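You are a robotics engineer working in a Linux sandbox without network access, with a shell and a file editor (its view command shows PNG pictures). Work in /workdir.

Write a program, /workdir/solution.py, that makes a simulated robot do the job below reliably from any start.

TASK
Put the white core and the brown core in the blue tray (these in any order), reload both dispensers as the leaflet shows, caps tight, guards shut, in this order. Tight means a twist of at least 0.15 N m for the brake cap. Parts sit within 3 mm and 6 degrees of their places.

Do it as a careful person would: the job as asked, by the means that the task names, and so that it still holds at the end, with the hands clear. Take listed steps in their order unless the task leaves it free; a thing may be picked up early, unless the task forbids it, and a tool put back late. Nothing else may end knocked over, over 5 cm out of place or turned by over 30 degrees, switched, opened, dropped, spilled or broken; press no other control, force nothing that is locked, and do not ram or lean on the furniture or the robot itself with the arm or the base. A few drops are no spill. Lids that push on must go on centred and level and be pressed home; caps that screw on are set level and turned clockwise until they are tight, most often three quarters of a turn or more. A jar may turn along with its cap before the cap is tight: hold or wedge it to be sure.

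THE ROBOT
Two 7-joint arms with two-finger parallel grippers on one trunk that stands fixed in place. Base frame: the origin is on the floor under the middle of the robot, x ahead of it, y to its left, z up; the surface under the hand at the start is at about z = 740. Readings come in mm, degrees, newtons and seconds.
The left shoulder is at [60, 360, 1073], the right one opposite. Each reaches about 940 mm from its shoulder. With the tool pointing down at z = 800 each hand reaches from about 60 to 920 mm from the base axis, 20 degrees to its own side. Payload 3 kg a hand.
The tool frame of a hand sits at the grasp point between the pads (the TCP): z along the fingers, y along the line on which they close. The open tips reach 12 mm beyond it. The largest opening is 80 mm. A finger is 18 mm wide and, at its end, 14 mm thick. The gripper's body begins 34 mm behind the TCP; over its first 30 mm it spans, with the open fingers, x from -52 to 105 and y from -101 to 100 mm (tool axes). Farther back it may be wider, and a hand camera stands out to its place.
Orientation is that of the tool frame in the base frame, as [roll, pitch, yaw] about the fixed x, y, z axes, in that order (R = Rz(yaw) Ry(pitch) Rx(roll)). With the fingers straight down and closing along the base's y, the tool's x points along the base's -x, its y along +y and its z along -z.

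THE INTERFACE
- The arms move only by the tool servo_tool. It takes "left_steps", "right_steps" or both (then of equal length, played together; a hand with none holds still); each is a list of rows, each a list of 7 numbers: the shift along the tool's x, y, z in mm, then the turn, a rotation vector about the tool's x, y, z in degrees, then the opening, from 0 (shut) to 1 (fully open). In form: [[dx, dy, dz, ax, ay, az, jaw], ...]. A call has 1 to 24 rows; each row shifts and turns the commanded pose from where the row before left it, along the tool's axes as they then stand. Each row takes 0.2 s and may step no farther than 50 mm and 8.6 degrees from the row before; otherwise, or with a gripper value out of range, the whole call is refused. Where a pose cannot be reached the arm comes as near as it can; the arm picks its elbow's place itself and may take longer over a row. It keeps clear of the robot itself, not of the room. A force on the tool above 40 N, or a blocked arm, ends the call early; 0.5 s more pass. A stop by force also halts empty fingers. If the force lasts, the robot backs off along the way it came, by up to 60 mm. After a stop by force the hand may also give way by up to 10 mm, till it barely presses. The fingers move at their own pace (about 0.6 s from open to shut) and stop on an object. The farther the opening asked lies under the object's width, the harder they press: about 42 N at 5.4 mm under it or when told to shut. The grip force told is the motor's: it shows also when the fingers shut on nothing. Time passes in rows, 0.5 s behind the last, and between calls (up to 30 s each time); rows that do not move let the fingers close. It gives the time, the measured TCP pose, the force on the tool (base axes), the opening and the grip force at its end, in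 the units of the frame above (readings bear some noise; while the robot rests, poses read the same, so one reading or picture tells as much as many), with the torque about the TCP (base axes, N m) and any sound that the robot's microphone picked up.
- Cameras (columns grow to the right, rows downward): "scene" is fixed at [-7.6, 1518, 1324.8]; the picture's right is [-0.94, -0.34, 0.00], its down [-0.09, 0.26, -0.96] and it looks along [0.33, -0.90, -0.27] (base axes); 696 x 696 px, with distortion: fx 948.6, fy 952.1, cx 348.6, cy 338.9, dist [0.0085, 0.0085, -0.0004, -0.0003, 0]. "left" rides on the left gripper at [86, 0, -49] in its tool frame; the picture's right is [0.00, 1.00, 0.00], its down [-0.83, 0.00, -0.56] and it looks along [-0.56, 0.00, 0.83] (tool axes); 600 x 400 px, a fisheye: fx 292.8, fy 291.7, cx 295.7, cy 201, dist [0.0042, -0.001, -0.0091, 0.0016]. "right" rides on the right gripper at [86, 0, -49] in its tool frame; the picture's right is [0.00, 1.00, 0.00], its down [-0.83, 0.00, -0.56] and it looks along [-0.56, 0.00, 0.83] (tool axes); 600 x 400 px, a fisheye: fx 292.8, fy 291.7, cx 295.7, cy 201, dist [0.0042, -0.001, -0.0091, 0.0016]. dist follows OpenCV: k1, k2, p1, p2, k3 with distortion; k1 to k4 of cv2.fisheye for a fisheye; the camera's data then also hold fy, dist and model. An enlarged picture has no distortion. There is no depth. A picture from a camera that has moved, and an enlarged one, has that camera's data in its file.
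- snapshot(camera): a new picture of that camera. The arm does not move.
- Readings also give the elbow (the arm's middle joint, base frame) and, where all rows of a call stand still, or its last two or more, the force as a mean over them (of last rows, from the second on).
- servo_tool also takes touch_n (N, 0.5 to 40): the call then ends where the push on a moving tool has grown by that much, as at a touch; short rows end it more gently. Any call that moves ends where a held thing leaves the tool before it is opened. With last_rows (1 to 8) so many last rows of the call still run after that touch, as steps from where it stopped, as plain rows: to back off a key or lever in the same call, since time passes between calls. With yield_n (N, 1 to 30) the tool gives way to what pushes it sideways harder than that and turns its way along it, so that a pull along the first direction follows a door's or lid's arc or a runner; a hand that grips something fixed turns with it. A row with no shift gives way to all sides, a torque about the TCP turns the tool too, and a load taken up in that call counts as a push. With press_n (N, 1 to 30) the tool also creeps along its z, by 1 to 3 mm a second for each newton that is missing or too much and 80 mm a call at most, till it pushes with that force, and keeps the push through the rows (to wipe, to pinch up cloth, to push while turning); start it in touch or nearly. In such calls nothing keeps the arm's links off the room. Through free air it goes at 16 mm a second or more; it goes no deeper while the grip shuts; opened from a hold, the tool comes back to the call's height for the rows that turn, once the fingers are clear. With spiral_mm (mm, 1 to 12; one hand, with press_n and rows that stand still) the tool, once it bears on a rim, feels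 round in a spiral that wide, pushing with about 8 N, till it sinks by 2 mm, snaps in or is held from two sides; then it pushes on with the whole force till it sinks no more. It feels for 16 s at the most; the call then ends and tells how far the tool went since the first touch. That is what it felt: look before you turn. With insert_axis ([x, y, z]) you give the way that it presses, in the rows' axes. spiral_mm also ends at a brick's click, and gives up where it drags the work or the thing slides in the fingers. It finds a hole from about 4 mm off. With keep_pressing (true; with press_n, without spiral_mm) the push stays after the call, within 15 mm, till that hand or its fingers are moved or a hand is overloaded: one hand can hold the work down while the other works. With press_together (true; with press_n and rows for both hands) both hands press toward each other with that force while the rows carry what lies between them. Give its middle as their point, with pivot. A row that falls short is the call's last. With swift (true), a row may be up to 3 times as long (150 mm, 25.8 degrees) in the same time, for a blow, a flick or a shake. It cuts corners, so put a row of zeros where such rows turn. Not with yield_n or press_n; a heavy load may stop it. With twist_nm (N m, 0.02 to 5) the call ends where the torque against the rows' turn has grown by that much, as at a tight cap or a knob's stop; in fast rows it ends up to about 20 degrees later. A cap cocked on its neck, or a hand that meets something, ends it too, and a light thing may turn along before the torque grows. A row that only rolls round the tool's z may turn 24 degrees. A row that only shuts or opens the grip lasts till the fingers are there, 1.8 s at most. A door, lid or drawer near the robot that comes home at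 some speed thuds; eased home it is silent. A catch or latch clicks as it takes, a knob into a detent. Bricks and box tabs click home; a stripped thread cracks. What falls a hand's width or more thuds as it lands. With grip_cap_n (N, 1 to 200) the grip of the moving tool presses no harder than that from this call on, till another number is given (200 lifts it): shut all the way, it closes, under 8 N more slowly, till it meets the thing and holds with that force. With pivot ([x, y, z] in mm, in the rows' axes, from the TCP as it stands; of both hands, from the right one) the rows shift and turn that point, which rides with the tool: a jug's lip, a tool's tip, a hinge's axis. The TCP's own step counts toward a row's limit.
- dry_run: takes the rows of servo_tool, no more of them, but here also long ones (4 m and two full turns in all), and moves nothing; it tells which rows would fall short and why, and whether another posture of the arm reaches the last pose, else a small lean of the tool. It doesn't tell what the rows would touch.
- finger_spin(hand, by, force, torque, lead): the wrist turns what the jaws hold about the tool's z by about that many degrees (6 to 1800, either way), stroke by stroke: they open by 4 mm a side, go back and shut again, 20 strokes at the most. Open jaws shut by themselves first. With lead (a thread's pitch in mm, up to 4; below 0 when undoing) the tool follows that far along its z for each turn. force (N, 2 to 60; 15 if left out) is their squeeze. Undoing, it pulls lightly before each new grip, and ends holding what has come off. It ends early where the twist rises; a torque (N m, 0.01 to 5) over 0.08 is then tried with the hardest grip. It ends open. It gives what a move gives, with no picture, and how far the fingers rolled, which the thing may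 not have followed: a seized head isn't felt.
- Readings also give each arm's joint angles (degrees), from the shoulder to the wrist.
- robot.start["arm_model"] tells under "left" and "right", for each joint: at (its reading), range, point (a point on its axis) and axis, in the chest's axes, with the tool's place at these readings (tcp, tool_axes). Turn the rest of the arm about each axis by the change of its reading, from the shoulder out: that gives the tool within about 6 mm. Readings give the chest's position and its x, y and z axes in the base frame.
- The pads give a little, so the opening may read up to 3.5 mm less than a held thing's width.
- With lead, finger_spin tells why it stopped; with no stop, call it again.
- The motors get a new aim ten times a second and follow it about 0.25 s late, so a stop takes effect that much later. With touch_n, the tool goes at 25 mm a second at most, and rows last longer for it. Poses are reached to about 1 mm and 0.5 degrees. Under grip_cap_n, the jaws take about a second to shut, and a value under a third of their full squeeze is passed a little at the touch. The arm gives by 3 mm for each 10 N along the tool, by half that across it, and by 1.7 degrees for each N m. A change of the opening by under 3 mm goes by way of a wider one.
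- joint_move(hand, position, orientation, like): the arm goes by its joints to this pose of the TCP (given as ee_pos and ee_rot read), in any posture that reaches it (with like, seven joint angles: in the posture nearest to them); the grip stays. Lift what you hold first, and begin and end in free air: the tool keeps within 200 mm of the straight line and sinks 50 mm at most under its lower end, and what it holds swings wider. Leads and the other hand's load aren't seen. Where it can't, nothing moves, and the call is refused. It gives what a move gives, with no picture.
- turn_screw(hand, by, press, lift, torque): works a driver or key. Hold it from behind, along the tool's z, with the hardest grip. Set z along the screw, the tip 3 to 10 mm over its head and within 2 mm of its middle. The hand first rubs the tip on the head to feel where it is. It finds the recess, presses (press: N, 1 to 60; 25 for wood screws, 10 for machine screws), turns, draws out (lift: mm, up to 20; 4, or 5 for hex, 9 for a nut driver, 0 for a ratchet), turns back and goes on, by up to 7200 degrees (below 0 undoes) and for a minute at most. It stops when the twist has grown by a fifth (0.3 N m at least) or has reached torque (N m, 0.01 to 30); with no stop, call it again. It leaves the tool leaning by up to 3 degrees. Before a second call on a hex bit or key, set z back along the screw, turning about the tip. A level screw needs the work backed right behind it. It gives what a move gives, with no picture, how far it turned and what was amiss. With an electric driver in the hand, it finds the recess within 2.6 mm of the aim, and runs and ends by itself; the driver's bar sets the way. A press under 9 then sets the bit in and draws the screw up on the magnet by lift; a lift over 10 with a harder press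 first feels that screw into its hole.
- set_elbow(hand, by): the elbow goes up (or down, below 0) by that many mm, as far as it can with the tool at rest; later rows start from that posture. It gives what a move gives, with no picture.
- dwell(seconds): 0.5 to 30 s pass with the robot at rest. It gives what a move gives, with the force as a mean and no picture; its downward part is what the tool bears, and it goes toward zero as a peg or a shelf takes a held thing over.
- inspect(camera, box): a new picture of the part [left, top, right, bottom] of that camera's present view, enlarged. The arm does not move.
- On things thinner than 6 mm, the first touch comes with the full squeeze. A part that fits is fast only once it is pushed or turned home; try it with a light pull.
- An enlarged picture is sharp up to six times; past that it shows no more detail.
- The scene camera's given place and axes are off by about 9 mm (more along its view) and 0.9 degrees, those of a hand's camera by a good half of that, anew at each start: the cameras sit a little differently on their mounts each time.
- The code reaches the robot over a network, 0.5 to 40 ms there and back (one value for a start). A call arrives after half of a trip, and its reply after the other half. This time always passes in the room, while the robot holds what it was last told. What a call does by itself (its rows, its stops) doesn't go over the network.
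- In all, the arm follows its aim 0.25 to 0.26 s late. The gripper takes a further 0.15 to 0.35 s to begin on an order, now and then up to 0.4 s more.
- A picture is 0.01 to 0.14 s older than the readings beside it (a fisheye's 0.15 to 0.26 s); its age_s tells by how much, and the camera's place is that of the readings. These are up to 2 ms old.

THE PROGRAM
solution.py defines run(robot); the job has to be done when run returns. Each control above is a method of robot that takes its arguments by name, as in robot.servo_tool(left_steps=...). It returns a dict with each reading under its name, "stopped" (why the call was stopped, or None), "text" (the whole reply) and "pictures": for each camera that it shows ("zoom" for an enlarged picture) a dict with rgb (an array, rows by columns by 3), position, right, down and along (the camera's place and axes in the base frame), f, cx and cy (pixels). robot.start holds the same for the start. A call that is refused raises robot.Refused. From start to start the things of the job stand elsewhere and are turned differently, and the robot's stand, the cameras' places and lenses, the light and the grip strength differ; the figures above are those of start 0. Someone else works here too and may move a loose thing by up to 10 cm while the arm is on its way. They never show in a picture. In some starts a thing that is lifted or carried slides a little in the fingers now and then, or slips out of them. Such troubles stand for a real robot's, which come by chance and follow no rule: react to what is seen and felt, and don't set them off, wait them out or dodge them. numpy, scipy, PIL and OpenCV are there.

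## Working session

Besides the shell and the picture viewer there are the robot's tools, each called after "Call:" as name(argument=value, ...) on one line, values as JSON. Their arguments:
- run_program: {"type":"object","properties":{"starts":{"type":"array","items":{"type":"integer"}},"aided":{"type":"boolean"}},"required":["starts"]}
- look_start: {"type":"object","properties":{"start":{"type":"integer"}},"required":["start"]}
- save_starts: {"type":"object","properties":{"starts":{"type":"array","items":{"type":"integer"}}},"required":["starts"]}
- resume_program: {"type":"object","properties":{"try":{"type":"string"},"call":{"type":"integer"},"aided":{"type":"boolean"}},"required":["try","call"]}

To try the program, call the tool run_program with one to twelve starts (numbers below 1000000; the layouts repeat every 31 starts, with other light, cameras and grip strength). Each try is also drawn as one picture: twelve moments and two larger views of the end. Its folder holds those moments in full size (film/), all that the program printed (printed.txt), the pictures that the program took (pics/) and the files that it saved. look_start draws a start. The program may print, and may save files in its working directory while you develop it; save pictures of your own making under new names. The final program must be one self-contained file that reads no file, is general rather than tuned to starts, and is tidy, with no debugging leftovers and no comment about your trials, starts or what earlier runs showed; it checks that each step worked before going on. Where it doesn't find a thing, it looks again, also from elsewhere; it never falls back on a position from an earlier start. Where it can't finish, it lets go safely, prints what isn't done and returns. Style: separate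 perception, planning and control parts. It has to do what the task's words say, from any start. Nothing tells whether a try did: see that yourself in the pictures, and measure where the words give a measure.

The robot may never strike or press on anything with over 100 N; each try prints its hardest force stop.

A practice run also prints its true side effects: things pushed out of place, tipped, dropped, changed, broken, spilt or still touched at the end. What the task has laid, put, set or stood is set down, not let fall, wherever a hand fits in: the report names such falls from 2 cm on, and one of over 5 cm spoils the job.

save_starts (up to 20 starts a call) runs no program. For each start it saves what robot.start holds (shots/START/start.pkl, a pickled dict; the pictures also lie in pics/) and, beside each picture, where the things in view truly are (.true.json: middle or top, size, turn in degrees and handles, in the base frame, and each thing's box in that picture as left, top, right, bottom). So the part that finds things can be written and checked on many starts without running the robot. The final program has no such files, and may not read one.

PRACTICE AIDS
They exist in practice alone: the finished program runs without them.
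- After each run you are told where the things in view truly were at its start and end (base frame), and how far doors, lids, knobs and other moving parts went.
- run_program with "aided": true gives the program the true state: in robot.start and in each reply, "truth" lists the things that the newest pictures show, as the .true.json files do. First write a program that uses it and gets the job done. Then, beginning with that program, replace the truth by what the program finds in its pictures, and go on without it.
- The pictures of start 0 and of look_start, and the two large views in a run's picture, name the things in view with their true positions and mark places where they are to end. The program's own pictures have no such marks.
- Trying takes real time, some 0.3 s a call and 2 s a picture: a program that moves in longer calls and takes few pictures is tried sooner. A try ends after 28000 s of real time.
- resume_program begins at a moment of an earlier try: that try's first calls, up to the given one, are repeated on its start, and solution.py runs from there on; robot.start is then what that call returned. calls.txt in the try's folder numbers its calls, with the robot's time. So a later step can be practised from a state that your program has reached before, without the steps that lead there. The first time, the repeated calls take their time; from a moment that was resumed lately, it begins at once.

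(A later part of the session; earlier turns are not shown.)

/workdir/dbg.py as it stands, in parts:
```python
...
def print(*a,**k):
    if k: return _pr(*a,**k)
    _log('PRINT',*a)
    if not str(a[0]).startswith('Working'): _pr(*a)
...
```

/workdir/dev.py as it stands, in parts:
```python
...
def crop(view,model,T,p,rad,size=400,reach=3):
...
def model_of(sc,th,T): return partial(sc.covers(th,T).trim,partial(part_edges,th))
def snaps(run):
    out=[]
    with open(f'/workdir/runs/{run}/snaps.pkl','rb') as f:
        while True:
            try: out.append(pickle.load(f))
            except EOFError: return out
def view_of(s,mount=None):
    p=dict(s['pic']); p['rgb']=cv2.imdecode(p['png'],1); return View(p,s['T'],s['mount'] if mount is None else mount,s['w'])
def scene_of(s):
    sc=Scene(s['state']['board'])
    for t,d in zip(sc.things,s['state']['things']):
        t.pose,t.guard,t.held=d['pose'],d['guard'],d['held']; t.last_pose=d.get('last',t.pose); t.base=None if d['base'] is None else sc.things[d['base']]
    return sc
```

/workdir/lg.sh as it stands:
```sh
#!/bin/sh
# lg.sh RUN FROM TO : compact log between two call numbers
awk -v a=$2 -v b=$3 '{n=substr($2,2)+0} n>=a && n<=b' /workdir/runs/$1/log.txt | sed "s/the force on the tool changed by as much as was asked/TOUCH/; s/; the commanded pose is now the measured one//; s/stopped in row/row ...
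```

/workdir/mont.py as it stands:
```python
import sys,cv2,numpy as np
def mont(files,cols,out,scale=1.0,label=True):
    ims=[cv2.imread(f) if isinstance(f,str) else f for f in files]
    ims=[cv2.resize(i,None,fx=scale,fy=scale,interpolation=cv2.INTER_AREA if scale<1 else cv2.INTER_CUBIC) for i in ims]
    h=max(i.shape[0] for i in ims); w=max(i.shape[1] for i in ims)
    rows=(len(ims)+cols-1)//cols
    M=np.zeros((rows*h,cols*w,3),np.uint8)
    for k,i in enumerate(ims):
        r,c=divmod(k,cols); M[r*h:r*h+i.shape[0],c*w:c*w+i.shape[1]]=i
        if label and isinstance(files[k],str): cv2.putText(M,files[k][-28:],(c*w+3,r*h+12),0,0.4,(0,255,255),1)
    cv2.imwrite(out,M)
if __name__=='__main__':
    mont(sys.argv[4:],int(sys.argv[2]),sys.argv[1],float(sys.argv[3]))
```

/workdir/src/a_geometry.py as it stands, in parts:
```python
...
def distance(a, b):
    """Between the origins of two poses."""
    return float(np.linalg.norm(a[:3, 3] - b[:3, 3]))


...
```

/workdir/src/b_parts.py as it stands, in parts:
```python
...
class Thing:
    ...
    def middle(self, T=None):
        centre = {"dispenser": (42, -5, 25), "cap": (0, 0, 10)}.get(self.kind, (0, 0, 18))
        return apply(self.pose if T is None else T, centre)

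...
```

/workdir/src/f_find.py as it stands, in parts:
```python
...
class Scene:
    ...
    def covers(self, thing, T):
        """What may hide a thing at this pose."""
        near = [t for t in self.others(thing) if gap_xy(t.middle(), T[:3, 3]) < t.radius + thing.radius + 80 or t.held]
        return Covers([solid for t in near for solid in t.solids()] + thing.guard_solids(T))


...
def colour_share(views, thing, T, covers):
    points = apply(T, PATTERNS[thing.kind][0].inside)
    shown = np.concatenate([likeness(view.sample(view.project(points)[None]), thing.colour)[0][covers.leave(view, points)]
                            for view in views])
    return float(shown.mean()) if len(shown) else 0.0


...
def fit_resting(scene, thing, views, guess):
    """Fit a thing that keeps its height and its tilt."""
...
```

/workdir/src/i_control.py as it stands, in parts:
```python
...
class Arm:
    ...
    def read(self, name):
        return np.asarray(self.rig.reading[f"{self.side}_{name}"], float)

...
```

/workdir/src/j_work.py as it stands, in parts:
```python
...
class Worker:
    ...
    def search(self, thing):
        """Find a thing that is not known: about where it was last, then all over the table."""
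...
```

Call:
run_program(starts=[0,1,2,4,8,10,15,17,20,21,25,30], aided=true)

```text
start 0: the program ran to its end; ended at 701 s after 438 calls; force stops 0; side effects: none; picture: runs/030_start0/film.png
truly, at the start (base frame, mm): white core middle [520.0, 263.0, 770.0], turned -128.0 degrees; scrap tray top [644.0, -443.0, 744.0], turned -86.0 degrees; brown core middle [441.0, -454.0, 770.0], turned -81.0 degrees; orange hand dispenser middle [496.0, 302.0, 770.0], turned 32.0 degrees; pressure roller middle [562.0, 32.0, 748.0], turned 88.0 degrees; yellow refill roll middle [504.0, -150.0, 757.0], turned 90.0 degrees; teal hand dispenser middle [434.0, -409.0, 770.0], turned 9.0 degrees; pressure roller middle [459.0, -239.0, 772.0], turned -68.0 degrees; red refill roll middle [485.0, 11.0, 757.0], turned -81.0 degrees; brake cap middle [823.0, 240.0, 751.0], turned 174.0 degrees; brake cap middle [684.0, 218.0, 751.0], turned 122.0 degrees; teal hand dispenser guard middle [506.0, -345.0, 770.0], turned to 70.0 degrees (shut 14.0, open 70.0); blue tray middle [644.0, -443.0, 755.0], turned -86.0 degrees; orange hand dispenser guard middle [539.0, 389.0, 770.0], turned to 70.0 degrees (shut 14.0, open 70.0); leaflet middle [890.0, -83.0, 873.0], turned -90.0 degrees
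truly, at the end (base frame, mm): white core middle [647.0, -489.0, 762.0], turned 86.0 degrees; scrap tray top [644.0, -443.0, 744.0], turned -86.0 degrees; brown core middle [640.0, -396.0, 762.0], turned 149.0 degrees; orange hand dispenser middle [687.0, 56.0, 782.0], turned -90.0 degrees; pressure roller middle [627.0, -29.0, 770.0], turned -170.0 degrees; yellow refill roll middle [504.0, -150.0, 757.0], turned 90.0 degrees; teal hand dispenser middle [691.0, -135.0, 782.0], turned -91.0 degrees; pressure roller middle [733.0, -132.0, 781.0], turned -56.0 degrees; red refill roll middle [485.0, 11.0, 757.0], turned -81.0 degrees; brake cap middle [823.0, 240.0, 751.0], turned 174.0 degrees; brake cap middle [684.0, 218.0, 751.0], turned 122.0 degrees; blue tray middle [644.0, -443.0, 755.0], turned -86.0 degrees
truly, parts that move: teal hand dispenser guard turns from 14 (shut) to 70 (open) degrees: 70 at the start, 65.4 to 70.1 on the way, 65.5 at the end; orange hand dispenser guard turns from 14 (shut) to 70 (open) degrees: 70 at the start, 70 to 74.4 on the way, 74.4 at the end; light switch rocker turns from -7 (shut) to 7 (open) degrees: 7 at the start, 7 to 7 on the way, 7 at the end
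Trouble: things are not where they were
Trouble: it does not go into its place on the pin
Trouble: the right arm fell short
Trouble: the right arm fell short
Trouble: the right arm fell short
Trouble: the right arm fell short
Trouble: the right arm fell short
Trouble: the right arm fell short
Trouble: the right arm fell short
Trouble: the right arm fell short
Trouble: it does not go into its place on the pin
Stopped: no success with a roller onto the teal dispenser. Not done: a roller onto the teal dispenser; a roller onto the orange dispenser; the red roll onto the teal dispenser; the yellow roll onto the orange dispenser; a cap onto the teal dispenser; the cap of the teal dispenser tight; a cap onto the orange dispenser; the cap of the orange dispenser tight; the guard of the teal dispenser shut; the guard of the orange dispenser shut
time 701 calls 438 pictures 56

start 1: the program ran to its end; ended at 357 s after 193 calls; force stops 0; side effects: none; picture: runs/030_start1/film.png
truly, at the start (base frame, mm): white core middle [548.0, 379.0, 770.0], turned 132.0 degrees; scrap tray top [846.0, -281.0, 744.0], turned -89.0 degrees; brown core middle [645.0, -232.0, 770.0], turned 52.0 degrees; orange hand dispenser middle [590.0, 396.0, 771.0], turned -67.0 degrees; pressure roller middle [688.0, -36.0, 770.0], turned 143.0 degrees; yellow refill roll middle [534.0, 16.0, 757.0], turned 97.0 degrees; teal hand dispenser middle [618.0, -267.0, 770.0], turned 142.0 degrees; pressure roller middle [473.0, -241.0, 758.0], turned -148.0 degrees; red refill roll middle [537.0, 197.0, 757.0], turned -173.0 degrees; brake cap middle [771.0, 490.0, 751.0], turned -81.0 degrees; brake cap middle [890.0, 376.0, 751.0], turned -92.0 degrees; teal hand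 dispenser guard middle [521.0, -257.0, 770.0], turned to 70.0 degrees (shut 14.0, open 70.0); orange hand dispenser guard middle [669.0, 341.0, 771.0], turned to 70.0 degrees (shut 14.0, open 70.0)
truly, at the end (base frame, mm): white core middle [845.0, -233.0, 762.0], turned 84.0 degrees; brown core middle [844.0, -329.0, 762.0], turned 30.0 degrees; orange hand dispenser middle [739.0, 205.0, 782.0], turned -90.0 degrees; pressure roller middle [782.0, 20.0, 781.0], turned 79.0 degrees; yellow refill roll middle [534.0, 16.0, 757.0], turned 97.0 degrees; teal hand dispenser middle [740.0, 15.0, 782.0], turned -90.0 degrees; pressure roller middle [473.0, -241.0, 758.0], turned -148.0 degrees; red refill roll middle [537.0, 197.0, 757.0], turned -173.0 degrees; brake cap middle [771.0, 490.0, 751.0], turned -81.0 degrees; brake cap middle [890.0, 376.0, 751.0], turned -92.0 degrees; end stop middle [685.0, -610.0, 773.0], turned -90.0 degrees; steel roller middle [560.0, -750.0, 763.0], turned 0.0 degrees; steel roller middle [610.0, -750.0, 763.0], turned 0.0 degrees
truly, parts that move: teal hand dispenser guard turns from 14 (shut) to 70 (open) degrees: 70 at the start, 68.1 to 70 on the way, 68.2 at the end; orange hand dispenser guard turns from 14 (shut) to 70 (open) degrees: 70 at the start, 69.1 to 70 on the way, 69.2 at the end; light switch rocker turns from -7 (shut) to 7 (open) degrees: 7 at the start, 7 to 7 on the way, 7 at the end
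Trouble: things are not where they were
Trouble: no hand can get at it
Trouble: no hand can get at it
Trouble: no hand can get at it
Trouble: no hand can get at it
Trouble: no hand can get at it
Trouble: no hand can get at it
Trouble: no hand can get at it
Trouble: no hand can get at it
Trouble: no hand can get at it
Trouble: no hand can get at it
Stopped: no success with a roller onto the teal dispenser. Not done: a roller onto the teal dispenser; a roller onto the orange dispenser; the red roll onto the teal dispenser; the yellow roll onto the orange dispenser; a cap onto the teal dispenser; the cap of the teal dispenser tight; a cap onto the orange dispenser; the cap of the orange dispenser tight; the guard of the teal dispenser shut; the guard of the orange dispenser shut
time 357 calls 193 pictures 37

start 2: the program ran to its end; ended at 431 s after 225 calls; force stops 0; side effects: none; picture: runs/030_start2/film.png
truly, at the start (base frame, mm): white core middle [573.0, 408.0, 770.0], turned 104.0 degrees; scrap tray top [787.0, -392.0, 744.0], turned -118.0 degrees; brown core middle [613.0, -416.0, 770.0], turned -83.0 degrees; orange hand dispenser middle [617.0, 404.0, 770.0], turned -96.0 degrees; pressure roller middle [670.0, -213.0, 758.0], turned 159.0 degrees; yellow refill roll middle [595.0, -48.0, 757.0], turned 88.0 degrees; teal hand dispenser middle [607.0, -371.0, 770.0], turned 7.0 degrees; pressure roller middle [804.0, -171.0, 770.0], turned 178.0 degrees; red refill roll middle [597.0, 171.0, 757.0], turned 116.0 degrees; brake cap middle [835.0, 390.0, 751.0], turned 160.0 degrees; brake cap middle [807.0, 259.0, 751.0], turned -49.0 degrees; orange hand dispenser guard middle [660.0, 317.0, 770.0], turned to 70.0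 degrees (shut 14.0, open 70.0); teal hand dispenser guard middle [683.0, -310.0, 770.0], turned to 70.0 degrees (shut 14.0, open 70.0); blue tray middle [787.0, -392.0, 755.0], turned -118.0 degrees
truly, at the end (base frame, mm): white core middle [766.0, -435.0, 762.0], turned -177.0 degrees; scrap tray top [787.0, -392.0, 744.0], turned -118.0 degrees; brown core middle [808.0, -351.0, 762.0], turned -59.0 degrees; orange hand dispenser middle [790.0, 105.0, 782.0], turned -90.0 degrees; pressure roller middle [829.0, -80.0, 781.0], turned 110.0 degrees; yellow refill roll middle [595.0, -48.0, 757.0], turned 88.0 degrees; teal hand dispenser middle [787.0, -84.0, 782.0], turned -90.0 degrees; pressure roller middle [635.0, 50.0, 758.0], turned -164.0 degrees; red refill roll middle [597.0, 171.0, 757.0], turned 116.0 degrees; brake cap middle [835.0, 390.0, 751.0], turned 160.0 degrees; brake cap middle [807.0, 259.0, 751.0], turned -49.0 degrees
truly, parts that move: orange hand dispenser guard turns from 14 (shut) to 70 (open) degrees: 70 at the start, 70 to 70.1 on the way, 70 at the end; teal hand dispenser guard turns from 14 (shut) to 70 (open) degrees: 70 at the start, 64.7 to 70.5 on the way, 64.7 at the end
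Trouble: things are not where they were
Trouble: no hand can get at it
Trouble: no hand can get at it
Trouble: no hand can get at it
Trouble: no hand can get at it
Trouble: no hand can get at it
Trouble: no hand can get at it
Trouble: no hand can get at it
Trouble: no hand can get at it
Trouble: no hand can get at it
Trouble: no hand can get at it
Stopped: no success with a roller onto the teal dispenser. Not done: a roller onto the teal dispenser; a roller onto the orange dispenser; the red roll onto the teal dispenser; the yellow roll onto the orange dispenser; a cap onto the teal dispenser; the cap of the teal dispenser tight; a cap onto the orange dispenser; the cap of the orange dispenser tight; the guard of the teal dispenser shut; the guard of the orange dispenser shut
time 431 calls 225 pictures 41

start 4: the program ran to its end; ended at 432 s after 228 calls; force stops 0; side effects: none; picture: runs/030_start4/film.png
truly, at the start (base frame, mm): white core middle [381.0, 442.0, 770.0], turned 48.0 degrees; scrap tray top [690.0, -372.0, 744.0], turned -96.0 degrees; brown core middle [452.0, -407.0, 770.0], turned -66.0 degrees; orange hand dispenser middle [402.0, 403.0, 770.0], turned -152.0 degrees; pressure roller middle [472.0, -220.0, 758.0], turned 59.0 degrees; yellow refill roll middle [392.0, -77.0, 757.0], turned 106.0 degrees; teal hand dispenser middle [433.0, -366.0, 770.0], turned 24.0 degrees; pressure roller middle [385.0, 28.0, 758.0], turned 173.0 degrees; red refill roll middle [375.0, 187.0, 757.0], turned -140.0 degrees; brake cap middle [775.0, 294.0, 751.0], turned -148.0 degrees; brake cap middle [619.0, 263.0, 751.0], turned -176.0 degrees; leaflet middle [795.0, -23.0, 873.0], turned -90.0 degrees; orange hand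 dispenser guard middle [354.0, 319.0, 770.0], turned to 70.0 degrees (shut 14.0, open 70.0); teal hand dispenser guard middle [487.0, -286.0, 770.0], turned to 70.0 degrees (shut 14.0, open 70.0); blue tray middle [690.0, -372.0, 755.0], turned -96.0 degrees
truly, at the end (base frame, mm): white core middle [686.0, -420.0, 762.0], turned 136.0 degrees; scrap tray top [690.0, -372.0, 744.0], turned -96.0 degrees; brown core middle [695.0, -324.0, 762.0], turned 137.0 degrees; orange hand dispenser middle [588.0, 105.0, 782.0], turned -90.0 degrees; pressure roller middle [630.0, -82.0, 781.0], turned -170.0 degrees; yellow refill roll middle [392.0, -77.0, 757.0], turned 106.0 degrees; teal hand dispenser middle [588.0, -86.0, 782.0], turned -90.0 degrees; pressure roller middle [385.0, 28.0, 758.0], turned 173.0 degrees; red refill roll middle [375.0, 187.0, 757.0], turned -140.0 degrees; brake cap middle [775.0, 294.0, 751.0], turned -148.0 degrees; brake cap middle [619.0, 263.0, 751.0], turned -176.0 degrees; end stop middle [535.0, -710.0, 773.0], turned -90.0 degrees; blue tray middle [690.0, -372.0, 755.0], turned -96.0 degrees
truly, parts that move: orange hand dispenser guard turns from 14 (shut) to 70 (open) degrees: 70 at the start, 69.3 to 70.2 on the way, 69.3 at the end; teal hand dispenser guard turns from 14 (shut) to 70 (open) degrees: 70 at the start, 65.6 to 70.2 on the way, 65.8 at the end; door lever turns from 0 (shut) to 40 (open) degrees: -0 at the start, -0 to -0 on the way, -0 at the end
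Trouble: things are not where they were
Trouble: things are not where they were
Trouble: no hand can get at it
Trouble: no hand can get at it
Trouble: no hand can get at it
Trouble: no hand can get at it
Trouble: no hand can get at it
Trouble: no hand can get at it
Trouble: no hand can get at it
Trouble: no hand can get at it
Trouble: no hand can get at it
Stopped: no success with a roller onto the teal dispenser. Not done: a roller onto the teal dispenser; a roller onto the orange dispenser; the red roll onto the teal dispenser; the yellow roll onto the orange dispenser; a cap onto the teal dispenser; the cap of the teal dispenser tight; a cap onto the orange dispenser; the cap of the orange dispenser tight; the guard of the teal dispenser shut; the guard of the orange dispenser shut
time 432 calls 228 pictures 44

start 8: the program ran to its end; ended at 360 s after 195 calls; force stops 0; side effects: none; picture: runs/030_start8/film.png
truly, at the start (base frame, mm): white core middle [551.0, 376.0, 770.0], turned -158.0 degrees; scrap tray top [816.0, -362.0, 744.0], turned -102.0 degrees; brown core middle [573.0, -303.0, 770.0], turned -167.0 degrees; orange hand dispenser middle [550.0, 421.0, 770.0], turned 2.0 degrees; pressure roller middle [762.0, -132.0, 770.0], turned -137.0 degrees; yellow refill roll middle [532.0, -57.0, 757.0], turned 95.0 degrees; teal hand dispenser middle [617.0, -294.0, 770.0], turned -77.0 degrees; pressure roller middle [523.0, -173.0, 772.0], turned -72.0 degrees; red refill roll middle [516.0, 192.0, 757.0], turned -151.0 degrees; brake cap middle [890.0, 306.0, 751.0], turned -3.0 degrees; brake cap middle [737.0, 333.0, 751.0], turned 103.0 degrees; teal hand dispenser guard middle [685.0, -363.0, 770.0], turned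 to 70.0 degrees (shut 14.0, open 70.0); orange hand dispenser guard middle [630.0, 474.0, 770.0], turned to 70.0 degrees (shut 14.0, open 70.0); blue tray middle [816.0, -362.0, 755.0], turned -102.0 degrees
truly, at the end (base frame, mm): white core middle [805.0, -406.0, 762.0], turned 76.0 degrees; scrap tray top [816.0, -362.0, 744.0], turned -102.0 degrees; brown core middle [826.0, -316.0, 762.0], turned -47.0 degrees; orange hand dispenser middle [738.0, 156.0, 782.0], turned -90.0 degrees; pressure roller middle [590.0, 34.0, 758.0], turned -131.0 degrees; yellow refill roll middle [532.0, -57.0, 757.0], turned 95.0 degrees; teal hand dispenser middle [739.0, -35.0, 782.0], turned -90.0 degrees; pressure roller middle [781.0, -31.0, 781.0], turned 147.0 degrees; red refill roll middle [516.0, 192.0, 757.0], turned -151.0 degrees; brake cap middle [890.0, 306.0, 751.0], turned -3.0 degrees; brake cap middle [737.0, 333.0, 751.0], turned 103.0 degrees; end stop middle [685.0, -660.0, 773.0], turned -90.0 degrees
truly, parts that move: teal hand dispenser guard turns from 14 (shut) to 70 (open) degrees: 70 at the start, 70 to 70.1 on the way, 70.1 at the end; orange hand dispenser guard turns from 14 (shut) to 70 (open) degrees: 70 at the start, 69.5 to 71.3 on the way, 71.3 at the end; light switch rocker turns from -7 (shut) to 7 (open) degrees: 7 at the start, 7 to 7 on the way, 7 at the end; door lever turns from 0 (shut) to 40 (open) degrees: -0 at the start, -0 to -0 on the way, -0 at the end
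Trouble: things are not where they were
Trouble: things are not where they were
Trouble: no hand can get at it
Trouble: no hand can get at it
Trouble: no hand can get at it
Trouble: no hand can get at it
Trouble: no hand can get at it
Trouble: no hand can get at it
Trouble: no hand can get at it
Trouble: no hand can get at it
Trouble: no hand can get at it
Stopped: no success with a roller onto the teal dispenser. Not done: a roller onto the teal dispenser; a roller onto the orange dispenser; the red roll onto the teal dispenser; the yellow roll onto the orange dispenser; a cap onto the teal dispenser; the cap of the teal dispenser tight; a cap onto the orange dispenser; the cap of the orange dispenser tight; the guard of the teal dispenser shut; the guard of the orange dispenser shut
time 360 calls 195 pictures 38

start 10: the program ran to its end; ended at 381 s after 214 calls; force stops 0; side effects: none; picture: runs/030_start10/film.png
truly, at the start (base frame, mm): white core middle [553.0, 476.0, 770.0], turned 169.0 degrees; scrap tray top [822.0, -323.0, 744.0], turned -90.0 degrees; brown core middle [651.0, -234.0, 770.0], turned 109.0 degrees; orange hand dispenser middle [577.0, 515.0, 770.0], turned -31.0 degrees; pressure roller middle [607.0, -150.0, 748.0], turned -157.0 degrees; yellow refill roll middle [538.0, 14.0, 757.0], turned 89.0 degrees; teal hand dispenser middle [666.0, -277.0, 770.0], turned -161.0 degrees; pressure roller middle [732.0, -11.0, 770.0], turned -127.0 degrees; red refill roll middle [551.0, 316.0, 757.0], turned 94.0 degrees; brake cap middle [730.0, 435.0, 751.0], turned -3.0 degrees; brake cap middle [889.0, 391.0, 751.0], turned 79.0 degrees; teal hand dispenser guard middle [605.0, -352.0, 770.0], turned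 to 70.0 degrees (shut 14.0, open 70.0); blue tray middle [822.0, -323.0, 755.0], turned -90.0 degrees; orange hand dispenser guard middle [673.0, 517.0, 770.0], turned to 70.0 degrees (shut 14.0, open 70.0); leaflet middle [944.0, 70.0, 873.0], turned -90.0 degrees; end stop middle [685.0, -610.0, 773.0], turned -90.0 degrees
truly, at the end (base frame, mm): white core middle [820.0, -275.0, 762.0], turned 50.0 degrees; scrap tray top [822.0, -323.0, 744.0], turned -90.0 degrees; brown core middle [822.0, -371.0, 762.0], turned 144.0 degrees; orange hand dispenser middle [738.0, 204.0, 782.0], turned -90.0 degrees; pressure roller middle [607.0, -150.0, 748.0], turned -157.0 degrees; yellow refill roll middle [538.0, 14.0, 757.0], turned 89.0 degrees; teal hand dispenser middle [739.0, 15.0, 782.0], turned -90.0 degrees; pressure roller middle [764.0, 51.0, 760.0], turned -146.0 degrees; red refill roll middle [551.0, 316.0, 757.0], turned 94.0 degrees; brake cap middle [730.0, 435.0, 751.0], turned -3.0 degrees; brake cap middle [889.0, 391.0, 751.0], turned 79.0 degrees; end stop middle [685.0, -610.0, 773.0], turned -90.0 degrees; steel roller middle [560.0, -750.0, 763.0], turned 0.0 degrees; steel roller middle [610.0, -750.0, 763.0], turned 0.0 degrees
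truly, parts that move: teal hand dispenser guard turns from 14 (shut) to 70 (open) degrees: 70 at the start, 69.5 to 70 on the way, 69.5 at the end; orange hand dispenser guard turns from 14 (shut) to 70 (open) degrees: 70 at the start, 69.9 to 70.9 on the way, 70.9 at the end; light switch rocker turns from -7 (shut) to 7 (open) degrees: 7 at the start, 7 to 7 on the way, 7 at the end
Trouble: no hand can get at it
Trouble: no hand can get at it
Trouble: no hand can get at it
Trouble: no hand can get at it
Trouble: no hand can get at it
Trouble: no hand can get at it
Trouble: no hand can get at it
Trouble: no hand can get at it
Trouble: no hand can get at it
Trouble: no hand can get at it
Trouble: no hand can get at it
Stopped: no success with a roller onto the teal dispenser. Not done: a roller onto the teal dispenser; a roller onto the orange dispenser; the red roll onto the teal dispenser; the yellow roll onto the orange dispenser; a cap onto the teal dispenser; the cap of the teal dispenser tight; a cap onto the orange dispenser; the cap of the orange dispenser tight; the guard of the teal dispenser shut; the guard of the orange dispenser shut
time 381 calls 214 pictures 39

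start 15: the program ran to its end; ended at 601 s after 347 calls; force stops 0; side effects: none; picture: runs/030_start15/film.png
truly, at the start (base frame, mm): white core middle [624.0, 324.0, 770.0], turned -152.0 degrees; scrap tray top [823.0, -398.0, 744.0], turned -80.0 degrees; brown core middle [576.0, -358.0, 770.0], turned -170.0 degrees; orange hand dispenser middle [618.0, 368.0, 770.0], turned 8.0 degrees; pressure roller middle [749.0, 47.0, 770.0], turned 116.0 degrees; yellow refill roll middle [533.0, -96.0, 757.0], turned 43.0 degrees; teal hand dispenser middle [620.0, -350.0, 770.0], turned -80.0 degrees; pressure roller middle [762.0, -124.0, 770.0], turned -130.0 degrees; red refill roll middle [545.0, 114.0, 757.0], turned 81.0 degrees; brake cap middle [861.0, 417.0, 751.0], turned -38.0 degrees; brake cap middle [825.0, 262.0, 751.0], turned -170.0 degrees; orange hand dispenser guard middle [692.0, 430.0, 770.0], turned to 70.0 degrees (shut 14.0, open 70.0); teal hand dispenser guard middle [685.0, -422.0, 770.0], turned to 70.0 degrees (shut 14.0, open 70.0)
truly, at the end (base frame, mm): white core middle [813.0, -351.0, 762.0], turned 91.0 degrees; scrap tray top [823.0, -398.0, 744.0], turned -80.0 degrees; brown core middle [830.0, -446.0, 762.0], turned -136.0 degrees; orange hand dispenser middle [737.0, 106.0, 782.0], turned -90.0 degrees; pressure roller middle [781.0, -82.0, 781.0], turned 54.0 degrees; yellow refill roll middle [533.0, -96.0, 757.0], turned 43.0 degrees; teal hand dispenser middle [739.0, -85.0, 782.0], turned -90.0 degrees; pressure roller middle [589.0, 3.0, 758.0], turned -129.0 degrees; red refill roll middle [545.0, 114.0, 757.0], turned 81.0 degrees; brake cap middle [861.0, 417.0, 751.0],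 turned -38.0 degrees; brake cap middle [825.0, 262.0, 751.0], turned -170.0 degrees
truly, parts that move: orange hand dispenser guard turns from 14 (shut) to 70 (open) degrees: 70 at the start, 70 to 72.4 on the way, 72.4 at the end; teal hand dispenser guard turns from 14 (shut) to 70 (open) degrees: 70 at the start, 69.8 to 70.1 on the way, 69.9 at the end; light switch rocker turns from -7 (shut) to 7 (open) degrees: 7 at the start, 7 to 7 on the way, 7 at the end
Trouble: things are not where they were
Trouble: things are not where they were
Trouble: the fingers did not shut on it
Trouble: the fingers did not shut on it
Trouble: the fingers did not shut on it
Trouble: the fingers did not shut on it
Trouble: the fingers did not shut on it
Trouble: the fingers did not shut on it
Trouble: the fingers did not shut on it
Trouble: the fingers did not shut on it
Trouble: the fingers did not shut on it
Stopped: no success with a roller onto the teal dispenser. Not done: a roller onto the teal dispenser; a roller onto the orange dispenser; the red roll onto the teal dispenser; the yellow roll onto the orange dispenser; a cap onto the teal dispenser; the cap of the teal dispenser tight; a cap onto the orange dispenser; the cap of the orange dispenser tight; the guard of the teal dispenser shut; the guard of the orange dispenser shut
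time 601 calls 347 pictures 62

start 17: the program ran to its end; ended at 422 s after 229 calls; force stops 0; side effects: none; picture: runs/030_start17/film.png
truly, at the start (base frame, mm): white core middle [603.0, 339.0, 770.0], turned -139.0 degrees; scrap tray top [894.0, -356.0, 744.0], turned -58.0 degrees; brown core middle [702.0, -367.0, 770.0], turned -37.0 degrees; orange hand dispenser middle [587.0, 381.0, 770.0], turned 21.0 degrees; pressure roller middle [799.0, 155.0, 770.0], turned -63.0 degrees; yellow refill roll middle [595.0, -55.0, 757.0], turned 92.0 degrees; teal hand dispenser middle [666.0, -339.0, 770.0], turned 53.0 degrees; pressure roller middle [780.0, 15.0, 770.0], turned 89.0 degrees; red refill roll middle [584.0, 103.0, 757.0], turned -21.0 degrees; brake cap middle [744.0, 425.0, 751.0], turned 42.0 degrees; brake cap middle [890.0, 297.0, 751.0], turned 176.0 degrees; teal hand dispenser guard middle [675.0, -243.0, 770.0], turned to 70.0 degrees (shut 14.0, open 70.0); orange hand dispenser guard middle [645.0, 458.0, 770.0], turned to 70.0 degrees (shut 14.0, open 70.0); blue tray middle [894.0, -356.0, 755.0], turned -58.0 degrees
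truly, at the end (base frame, mm): white core middle [867.0, -317.0, 762.0], turned 89.0 degrees; scrap tray top [894.0, -356.0, 744.0], turned -58.0 degrees; brown core middle [917.0, -397.0, 762.0], turned -8.0 degrees; orange hand dispenser middle [788.0, 155.0, 782.0], turned -91.0 degrees; pressure roller middle [829.0, -30.0, 781.0], turned -123.0 degrees; yellow refill roll middle [595.0, -55.0, 757.0], turned 92.0 degrees; teal hand dispenser middle [788.0, -35.0, 782.0], turned -89.0 degrees; pressure roller middle [554.0, 211.0, 758.0], turned 88.0 degrees; red refill roll middle [584.0, 103.0, 757.0], turned -21.0 degrees; brake cap middle [744.0, 425.0, 751.0], turned 42.0 degrees; brake cap middle [890.0, 297.0, 751.0], turned 176.0 degrees
truly, parts that move: teal hand dispenser guard turns from 14 (shut) to 70 (open) degrees: 70 at the start, 70 to 95 on the way, 94.6 at the end; orange hand dispenser guard turns from 14 (shut) to 70 (open) degrees: 70 at the start, 69.9 to 72.5 on the way, 72.5 at the end
Trouble: no hand can get at it
Trouble: no hand can get at it
Trouble: no hand can get at it
Trouble: no hand can get at it
Trouble: no hand can get at it
Trouble: no hand can get at it
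Trouble: no hand can get at it
Trouble: no hand can get at it
Trouble: no hand can get at it
Trouble: no hand can get at it
Trouble: no hand can get at it
Stopped: no success with a roller onto the teal dispenser. Not done: a roller onto the teal dispenser; a roller onto the orange dispenser; the red roll onto the teal dispenser; the yellow roll onto the orange dispenser; a cap onto the teal dispenser; the cap of the teal dispenser tight; a cap onto the orange dispenser; the cap of the orange dispenser tight; the guard of the teal dispenser shut; the guard of the orange dispenser shut
time 422 calls 229 pictures 40

start 20: the program ran to its end; ended at 401 s after 217 calls; force stops 0; side effects: none; picture: runs/030_start20/film.png
truly, at the start (base frame, mm): white core middle [694.0, 310.0, 770.0], turned -143.0 degrees; scrap tray top [787.0, -338.0, 744.0], turned -93.0 degrees; brown core middle [609.0, -409.0, 770.0], turned -56.0 degrees; orange hand dispenser middle [681.0, 353.0, 770.0], turned 17.0 degrees; pressure roller middle [721.0, 20.0, 770.0], turned 173.0 degrees; yellow refill roll middle [540.0, -40.0, 757.0], turned 87.0 degrees; teal hand dispenser middle [584.0, -372.0, 770.0], turned 34.0 degrees; pressure roller middle [524.0, -144.0, 772.0], turned 176.0 degrees; red refill roll middle [531.0, 141.0, 757.0], turned -52.0 degrees; brake cap middle [921.0, 325.0, 751.0], turned -82.0 degrees; brake cap middle [530.0, 438.0, 751.0], turned -43.0 degrees; teal hand dispenser guard middle [624.0, -284.0, 770.0], turned to 70.0 degrees (shut 14.0, open 70.0); orange hand dispenser guard middle [745.0, 426.0, 770.0], turned to 70.0 degrees (shut 14.0, open 70.0); blue tray middle [787.0, -338.0, 755.0], turned -93.0 degrees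; leaflet middle [944.0, 20.0, 873.0], turned -90.0 degrees
truly, at the end (base frame, mm): white core middle [786.0, -290.0, 762.0], turned 73.0 degrees; brown core middle [785.0, -386.0, 762.0], turned 140.0 degrees; orange hand dispenser middle [738.0, 156.0, 782.0], turned -90.0 degrees; pressure roller middle [780.0, -30.0, 781.0], turned 76.0 degrees; yellow refill roll middle [540.0, -40.0, 757.0], turned 87.0 degrees; teal hand dispenser middle [738.0, -34.0, 782.0], turned -90.0 degrees; pressure roller middle [524.0, -144.0, 772.0], turned 176.0 degrees; red refill roll middle [531.0, 141.0, 757.0], turned -52.0 degrees; brake cap middle [921.0, 325.0, 751.0], turned -82.0 degrees; brake cap middle [530.0, 438.0, 751.0], turned -43.0 degrees; end stop middle [685.0, -660.0, 773.0], turned -90.0 degrees
truly, parts that move: teal hand dispenser guard turns from 14 (shut) to 70 (open) degrees: 70 at the start, 63.7 to 70 on the way, 63.8 at the end; orange hand dispenser guard turns from 14 (shut) to 70 (open) degrees: 70 at the start, 70 to 74.3 on the way, 74.2 at the end
Trouble: no hand can get at it
Trouble: no hand can get at it
Trouble: no hand can get at it
Trouble: no hand can get at it
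Trouble: no hand can get at it
Trouble: no hand can get at it
Trouble: no hand can get at it
Trouble: no hand can get at it
Trouble: no hand can get at it
Trouble: no hand can get at it
Trouble: no hand can get at it
Stopped: no success with a roller onto the teal dispenser. Not done: a roller onto the teal dispenser; a roller onto the orange dispenser; the red roll onto the teal dispenser; the yellow roll onto the orange dispenser; a cap onto the teal dispenser; the cap of the teal dispenser tight; a cap onto the orange dispenser; the cap of the orange dispenser tight; the guard of the teal dispenser shut; the guard of the orange dispenser shut
time 401 calls 217 pictures 39

start 21: the program ran to its end; ended at 419 s after 219 calls; force stops 0; side effects: none; picture: runs/030_start21/film.png
truly, at the start (base frame, mm): white core middle [616.0, 223.0, 770.0], turned 117.0 degrees; scrap tray top [890.0, -408.0, 744.0], turned -70.0 degrees; brown core middle [663.0, -420.0, 770.0], turned -122.0 degrees; orange hand dispenser middle [661.0, 229.0, 770.0], turned -83.0 degrees; pressure roller middle [801.0, 77.0, 770.0], turned -51.0 degrees; yellow refill roll middle [654.0, -100.0, 757.0], turned 90.0 degrees; teal hand dispenser middle [687.0, -382.0, 770.0], turned -32.0 degrees; pressure roller middle [565.0, -142.0, 758.0], turned -103.0 degrees; red refill roll middle [606.0, 59.0, 757.0], turned 96.0 degrees; brake cap middle [790.0, 385.0, 751.0], turned 20.0 degrees; brake cap middle [902.0, 258.0, 751.0], turned 79.0 degrees; orange hand dispenser guard middle [722.0, 153.0, 770.0], turned to 70.0 degrees (shut 14.0, open 70.0); teal hand dispenser guard middle [783.0, -383.0, 770.0], turned to 70.0 degrees (shut 14.0, open 70.0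)
truly, at the end (base frame, mm): white core middle [872.0, -365.0, 762.0], turned 100.0 degrees; scrap tray top [891.0, -408.0, 744.0], turned -70.0 degrees; brown core middle [905.0, -457.0, 762.0], turned -123.0 degrees; orange hand dispenser middle [839.0, 105.0, 782.0], turned -90.0 degrees; pressure roller middle [881.0, -80.0, 781.0], turned 39.0 degrees; yellow refill roll middle [654.0, -100.0, 757.0], turned 90.0 degrees; teal hand dispenser middle [839.0, -85.0, 782.0], turned -90.0 degrees; pressure roller middle [565.0, -142.0, 758.0], turned -103.0 degrees; red refill roll middle [606.0, 59.0, 757.0], turned 96.0 degrees; brake cap middle [790.0, 385.0, 751.0], turned 20.0 degrees; brake cap middle [902.0, 258.0, 751.0], turned 79.0 degrees
truly, parts that move: orange hand dispenser guard turns from 14 (shut) to 70 (open) degrees: 70 at the start, 70 to 70.1 on the way, 70.1 at the end; teal hand dispenser guard turns from 14 (shut) to 70 (open) degrees: 70 at the start, 69.7 to 75.3 on the way, 75 at the end
Trouble: things are not where they were
Trouble: no hand can get at it
Trouble: no hand can get at it
Trouble: no hand can get at it
Trouble: no hand can get at it
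Trouble: no hand can get at it
Trouble: no hand can get at it
Trouble: no hand can get at it
Trouble: no hand can get at it
Trouble: no hand can get at it
Trouble: no hand can get at it
Stopped: no success with a roller onto the teal dispenser. Not done: a roller onto the teal dispenser; a roller onto the orange dispenser; the red roll onto the teal dispenser; the yellow roll onto the orange dispenser; a cap onto the teal dispenser; the cap of the teal dispenser tight; a cap onto the orange dispenser; the cap of the orange dispenser tight; the guard of the teal dispenser shut; the guard of the orange dispenser shut
time 419 calls 219 pictures 45

start 25: the program ran to its end; ended at 408 s after 225 calls; force stops 0; side effects: none; picture: runs/030_start25/film.png
truly, at the start (base frame, mm): white core middle [606.0, 429.0, 770.0], turned -101.0 degrees; scrap tray top [853.0, -286.0, 744.0], turned -72.0 degrees; brown core middle [577.0, -213.0, 770.0], turned 0.0 degrees; orange hand dispenser middle [568.0, 452.0, 770.0], turned 59.0 degrees; pressure roller middle [787.0, 75.0, 770.0], turned -49.0 degrees; yellow refill roll middle [527.0, 24.0, 757.0], turned 89.0 degrees; teal hand dispenser middle [532.0, -213.0, 770.0], turned 90.0 degrees; pressure roller middle [743.0, 105.0, 770.0], turned 8.0 degrees; red refill roll middle [542.0, 181.0, 757.0], turned -108.0 degrees; brake cap middle [925.0, 462.0, 751.0], turned -176.0 degrees; brake cap middle [787.0, 383.0, 751.0], turned -24.0 degrees; teal hand dispenser guard middle [481.0, -130.0, 770.0], turned to 70.0 degrees (shut 14.0, open 70.0); orange hand dispenser guard middle [567.0, 549.0, 770.0], turned to 70.0 degrees (shut 14.0, open 70.0); blue tray middle [853.0, -286.0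, 755.0], turned -72.0 degrees
truly, at the end (base frame, mm): white core middle [866.0, -333.0, 762.0], turned 59.0 degrees; brown core middle [837.0, -241.0, 762.0], turned 167.0 degrees; orange hand dispenser middle [739.0, 206.0, 782.0], turned -90.0 degrees; pressure roller middle [597.0, -61.0, 748.0], turned 35.0 degrees; yellow refill roll middle [527.0, 24.0, 757.0], turned 89.0 degrees; teal hand dispenser middle [738.0, 16.0, 782.0], turned -89.0 degrees; pressure roller middle [780.0, 21.0, 781.0], turned 51.0 degrees; red refill roll middle [542.0, 181.0, 757.0], turned -108.0 degrees; brake cap middle [925.0, 462.0, 751.0], turned -176.0 degrees; brake cap middle [787.0, 383.0, 751.0], turned -24.0 degrees; end stop middle [685.0, -610.0, 773.0], turned -90.0 degrees; steel roller middle [560.0, -750.0, 763.0], turned 0.0 degrees; steel roller middle [610.0, -750.0, 763.0], turned 0.0 degrees
truly, parts that move: teal hand dispenser guard turns from 14 (shut) to 70 (open) degrees: 70 at the start, 66.6 to 70 on the way, 66.8 at the end; orange hand dispenser guard turns from 14 (shut) to 70 (open) degrees: 70 at the start, 70 to 74.7 on the way, 74.7 at the end; light switch rocker turns from -7 (shut) to 7 (open) degrees: 7 at the start, 7 to 7 on the way, 7 at the end
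Trouble: it slipped out of the fingers
Trouble: no hand can get at it
Trouble: no hand can get at it
Trouble: no hand can get at it
Trouble: no hand can get at it
Trouble: no hand can get at it
Trouble: no hand can get at it
Trouble: no hand can get at it
Trouble: no hand can get at it
Trouble: no hand can get at it
Trouble: no hand can get at it
Trouble: no hand can get at it
Stopped: no success with a roller onto the teal dispenser. Not done: a roller onto the teal dispenser; a roller onto the orange dispenser; the red roll onto the teal dispenser; the yellow roll onto the orange dispenser; a cap onto the teal dispenser; the cap of the teal dispenser tight; a cap onto the orange dispenser; the cap of the orange dispenser tight; the guard of the teal dispenser shut; the guard of the orange dispenser shut
time 408 calls 225 pictures 41

start 30: the program ran to its end; ended at 579 s after 298 calls; force stops 0; side effects: none; picture: runs/030_start30/film.png
truly, at the start (base frame, mm): white core middle [550.0, 357.0, 770.0], turned -49.0 degrees; scrap tray top [791.0, -415.0, 744.0], turned -85.0 degrees; brown core middle [500.0, -305.0, 770.0], turned 180.0 degrees; orange hand dispenser middle [508.0, 341.0, 770.0], turned 111.0 degrees; pressure roller middle [571.0, -232.0, 754.0], turned -85.0 degrees; yellow refill roll middle [497.0, -54.0, 757.0], turned 94.0 degrees; teal hand dispenser middle [545.0, -305.0, 770.0], turned -90.0 degrees; pressure roller middle [561.0, -385.0, 758.0], turned -155.0 degrees; red refill roll middle [504.0, 134.0, 757.0], turned -140.0 degrees; brake cap middle [688.0, 286.0, 751.0], turned -117.0 degrees; brake cap middle [919.0, 267.0, 751.0], turned 13.0 degrees; orange hand dispenser guard middle [431.0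, 400.0, 770.0], turned to 70.0 degrees (shut 14.0, open 70.0); teal hand dispenser guard middle [596.0, -387.0, 770.0], turned to 70.0 degrees (shut 14.0, open 70.0)
truly, at the end (base frame, mm): white core middle [787.0, -369.0, 762.0], turned -44.0 degrees; scrap tray top [791.0, -415.0, 744.0], turned -85.0 degrees; brown core middle [796.0, -462.0, 762.0], turned -146.0 degrees; orange hand dispenser middle [688.0, 106.0, 782.0], turned -91.0 degrees; pressure roller middle [732.0, -81.0, 781.0], turned 16.0 degrees; yellow refill roll middle [497.0, -54.0, 757.0], turned 94.0 degrees; teal hand dispenser middle [690.0, -85.0, 782.0], turned -90.0 degrees; pressure roller middle [561.0, -385.0, 758.0], turned -155.0 degrees; red refill roll middle [504.0, 134.0, 757.0], turned -140.0 degrees; brake cap middle [688.0, 286.0, 751.0], turned -117.0 degrees; brake cap middle [919.0, 267.0, 751.0], turned 13.0 degrees; end stop middle [635.0, -710.0, 773.0], turned -90.0 degrees
truly, parts that move: orange hand dispenser guard turns from 14 (shut) to 70 (open) degrees: 70 at the start, 70 to 77.7 on the way, 77.7 at the end; teal hand dispenser guard turns from 14 (shut) to 70 (open) degrees: 70 at the start, 70 to 70.2 on the way, 70.2 at the end; door lever turns from 0 (shut) to 40 (open) degrees: -0 at the start, -0 to -0 on the way, -0 at the end
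Trouble: it does not go into the tray
Trouble: things are not where they were
Trouble: no hand can get at it
Trouble: no hand can get at it
Trouble: no hand can get at it
Trouble: no hand can get at it
Trouble: no hand can get at it
Trouble: no hand can get at it
Trouble: no hand can get at it
Trouble: no hand can get at it
Trouble: no hand can get at it
Stopped: no success with a roller onto the teal dispenser. Not done: a roller onto the teal dispenser; a roller onto the orange dispenser; the red roll onto the teal dispenser; the yellow roll onto the orange dispenser; a cap onto the teal dispenser; the cap of the teal dispenser tight; a cap onto the orange dispenser; the cap of the orange dispenser tight; the guard of the teal dispenser shut; the guard of the orange dispenser shut
time 579 calls 298 pictures 56
```

```bash
cd /workdir; for r in 4 1 10; do awk '/a roller onto the teal/{f=1} f' runs/030_start$r/log.txt | grep -E "see|SEE|in hand|= |! " | head -7 | cut -c1-190; echo; done; grep -h -B3 "pick Trouble things are not" runs/030_start{1,2,4,8}/log.txt | grep -E "see|SEE" | cut -c1-190
```

```text
 349.8 #193    see the black roller: [ 472.3 -219.9  740.5] yaw 0.0 tilt 0.0 | err [0.3 0.1 0.5] true tilt 0 moved [-0.3  0.4  0. ]
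 365.0 #202    in hand share 0.87 n 45 moved [-0.   0.8 -0.6] the black roller: [611.5 -53.1 870.1] yaw 126.3 tilt 0.2 | err [-0.4  0.8  0.1] true tilt 1
 365.0 #202    see the teal dispenser: [543.9 -84.5 752.7] yaw -0.0 tilt 0.0 guard 65 | err [-0.9  0.5 -4.3] true tilt 0 yaw err -0.0 moved [-0.2  0.   0. ]
 372.7 #206     = lower True
 378.4 #211    see the teal dispenser: [542.6 -85.8 752.7] yaw 0.4 tilt 0.0 guard 65 | err [-1.2  0.5 -4.3] true tilt 0 yaw err 0.4 moved [-1.3 -1.3  0. ]
 378.4 #211    see the black roller: [316.4 -23.1 740.5] yaw 0.0 tilt 0.0 | err [-68.6 -51.1   0.5] true tilt 0 moved [-314.3   57.8  -24.2]
 378.4 #211    = set_down True

 315.1 #170    see the black roller: [675.4 -70.4 752.3] yaw -0.0 tilt 0.0 | err [ 0.4 -0.4  0.3] true tilt 0 moved [0.7 0.3 0. ]
 326.9 #178    in hand share 0.81 n 48 moved [-0.5 -0.   0.5] the black roller: [788.9   7.9 874.1] yaw -65.6 tilt 0.4 | err [-0.2  0.   0.1] true tilt 0
 326.9 #178    see the teal dispenser: [694.6  15.5 752.3] yaw 0.3 tilt 0.0 guard 70 | err [-0.2  0.7 -4.7] true tilt 0 yaw err 0.3 moved [0.2 0.2 0. ]
 334.4 #182     = lower True
 340.3 #187    see the teal dispenser: [694.8  14.7 752.3] yaw 0.6 tilt 0.0 guard 70 | err [-1.   0.2 -4.7] true tilt 0 yaw err 0.6 moved [ 0.2 -0.8  0. ]
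 340.3 #187    see the black roller: [ 419.2 -364.8  748.6] yaw -6.7 tilt 90.0 | err [ -36.  -125.9   -9.4] true tilt 0 moved [-362.2 -384.3  -15.7]
 340.3 #187    = set_down True

 344.8 #191    see the black roller: [587.  114.2 740.2] yaw 0.0 tilt 0.0 | err [0.  0.2 0.2] true tilt 0 moved [-3.4 -3.1  0. ]
 357.4 #199    in hand share 0.80 n 49 moved [ 3.6 -6.4 -5.6] the black roller: [791.7  -7.8 864. ] yaw -60.0 tilt 4.7 | err [ 3.6 -7.  -6.1] true tilt 5
 357.4 #199    see the teal dispenser: [692.5  16.1 752.4] yaw -0.0 tilt 0.0 guard 68 | err [-0.3  0.1 -4.6] true tilt 0 yaw err -0.0 moved [ 0.1 -0.1  0. ]
 367.8 #207     = lower True
 374.1 #213    see the teal dispenser: [694.5  15.7 752.4] yaw -0.2 tilt 0.0 guard 68 | err [-0.3  0.5 -4.6] true tilt 0 yaw err -0.2 moved [ 2.  -0.4  0. ]
 374.1 #213    see the black roller: [775.   36.  760.9] yaw 124.5 tilt 90.0 | err [ 0.8 -0.2  0.9] true tilt 90 moved [-4.3 16.3 -3.5]
 374.1 #213    = set_down True

 351.4 #192     see the black roller: [ 788.9 -143.6  748.6] yaw 3.7 tilt 90.0 | err [  24.9 -162.5  -32.4] true tilt 0 moved [369.7 221.2   0. ]
 391.2 #215     see the black roller: NONE 
 384.9 #214    see the black roller: [572.5 482.4 749. ] yaw 29.4 tilt 90.0 | err [203.2 463.2  -9. ] true tilt 0 moved [256.1 505.5   8.5]
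 394.4 #218     see the black roller: NONE 
 310.5 #167    see the black roller: [ 522.6 -172.4  753.9] yaw 0.0 tilt 0.0 | err [-0.4  0.6 -0.1] true tilt 0 moved [-0.1  0.4  0. ]
 310.5 #167    SEE-OTHER the black roller: [589.4  32.3 739.9] yaw 0.0 tilt 0.0 | err [-0.6 -1.7 -0.1] true tilt 0 moved [151.9 196.4  -8.5]
 354.7 #194    see the black roller: [ 625.1 -162.5  748.4] yaw 89.6 tilt 90.0 | err [  35.3 -178.5   -9.6] true tilt 0 moved [180.1 185.8   8.5]
```

```bash
cd /workdir && cat > t28.py <<'E'
from dev import *
import re
def snap_before(run,call):
    L=open(f'runs/{run}/log.txt').read().split('\n')
    return int([re.search(r'snap (\d+)',l)[1] for l in L if 'snap' in l and int(l.split('#')[1].split()[0])<=call][-1])
if __name__=='__main__':
  ims=[]
  for run,call in (('030_start4',211),('030_start1',187),('030_start10',199),('030_start10',191)):
    s=snaps(run)[snap_before(run,call)]; v=view_of(s); sc=scene_of(s)
    th=min((t for t in sc.rollers if t.pose is not None),key=lambda t:distance(t.pose,s['T']))
    f=fit_resting(sc,th,[v],th.pose); print(f.share,f.count,colour_share([v],th,th.pose,sc.covers(th,th.pose)))
    ims.append(crop(v,model_of(sc,th,th.pose),th.pose,th.middle(),45,300))
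  cv2.imwrite('v/a.png',np.hstack(ims))
E
export OMP_NUM_THREADS=1 OPENBLAS_NUM_THREADS=1; python t28.py; ./lg.sh 030_start10 186 207 150 | grep -v snap
```

```text
0.832 104 0.0
0.0 64 0.0
0.6206896551724138 36 1.0
0.84 105 0.9470483064651489
 335.7 #187 guard the teal dispenser 68.1
 335.7 #187 see the orange dispenser: [692.7 204.2 752.4] yaw 0.2 tilt 0.0 guard 69 | err [-1.1 0.4 -4.6] true tilt 0 yaw err 0.2 moved [-0.3 -1. 0. ]
 335.7 #187 = set_down True
 335.7 #187 PRINT Working on: a roller onto the teal dispenser
 335.7 #187 > carry the black roller its place on the pin
 335.7 #187 > pick the black roller [cost 2.3 spare 71 aside 0]
 342.1 #188 . L 24 [602.8 128.2 855.6] [-179.6 7.8 158.3] F [ 0.7 0.8 -0.3] w 26.4 
 343.8 #189 . L 6 [592.3 118.7 825.6] [-179.5 10. -179.8] F [ 0.5 0.3 -0.1] w 26.4 
 344.8 #191 see the black roller: [587. 114.2 740.2] yaw 0.0 tilt 0.0 | err [0. 0.2 0.2] true tilt 0 moved [-3.4 -3.1 0. ]
 345.9 #192 . L 2 [588.6 115. 822.9] [-179.6 10. -179.8] F [0.1 0. 0.3] w 26.4 
 346.8 #193 . L 2 [587.6 113.9 823. ] [-179.6 10. -179.8] F [-0.7 -0.2 -0.7] w 26.4 
 349.7 #194 . L 12 t4 [587.1 113.7 770.2] [-179.6 10. -179.8] F [-1.6 1.1 0.1] w 26.4 
 351.0 #195 . L 2 [587.1 113.7 770.2] [-179.6 10. -179.8] F [ 0.4 -0.5 -1. ] w 16.5 
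 352.7 #196 . L 6 [586.4 112.6 814.1] [-179.6 10. -179.8] F [-0.3 -1.3 -0.2] w 16.5 
 352.7 #196 > set_down left its place on the pin
 356.4 #197 . L 13 [789.5 -3.5 899.4] [-179.7 5.3 120.1] F [-0.1 -0.3 -0.2] w 16.5 
 357.4 #199 in hand share 0.80 n 49 moved [ 3.6 -6.4 -5.6] the black roller: [791.7 -7.8 864. ] yaw -60.0 tilt 4.7 | err [ 3.6 -7. -6.1] true tilt 5
 357.4 #199 see the teal dispenser: [692.5 16.1 752.4] yaw -0.0 tilt 0.0 guard 68 | err [-0.3 0.1 -4.6] true tilt 0 yaw err -0.0 moved [ 0.1 -0.1 0. ]
 359.9 #200 . L 7 [773.6 23.2 859.3] [180. 10.3 125.9] F [0.5 0.3 0.9] w 16.5 
 361.4 #201 . L 5 t4 [774. 23.7 843.2] [180. 10.3 125.9] F [0.1 0. 0.6] w 16.5 
 361.4 #201 > lower left [cost 0.6 [775. 26. 800.1] above 0] its place on the pin
 362.3 #202 . L 2 [775.2 22.3 839.9] [180. 10.3 125.9] F [ 0.3 0.1 -0.1] w 16.5 
 363.2 #203 . L 2 [775.3 24.3 839.6] [180. 10.3 125.9] F [0.2 0.2 0. ] w 16.5 
 364.2 #204 . L 2 [774.9 26.2 839.1] [180. 10.3 125.9] F [-0.3 -0.9 -0.1] w 16.5 
 365.6 #205 . L 13 t4 [774.3 26.6 827.7] [180. 10.3 125.9] F [0.2 0.3 0.4] w 16.5 row 5 TOUCH; the commanded pose now lies on the row's line, as far a
 366.6 #206 . L 9 t7 [774.7 27.3 827.8] [180. 10.3 125.9] F [ 0.2 -0.3 -0.4] w 16.5 row 3 TOUCH; the commanded pose now lies on the row's line, as far
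 367.8 #207 . L 9 t11 [775. 27.3 827.1] [179.8 10.6 125.9] F [-0.7 -0.9 -0.3] w 16.5 row 3 TOUCH; the commanded pose now lies on the row's line, as fa
 367.8 #207 = lower True
```

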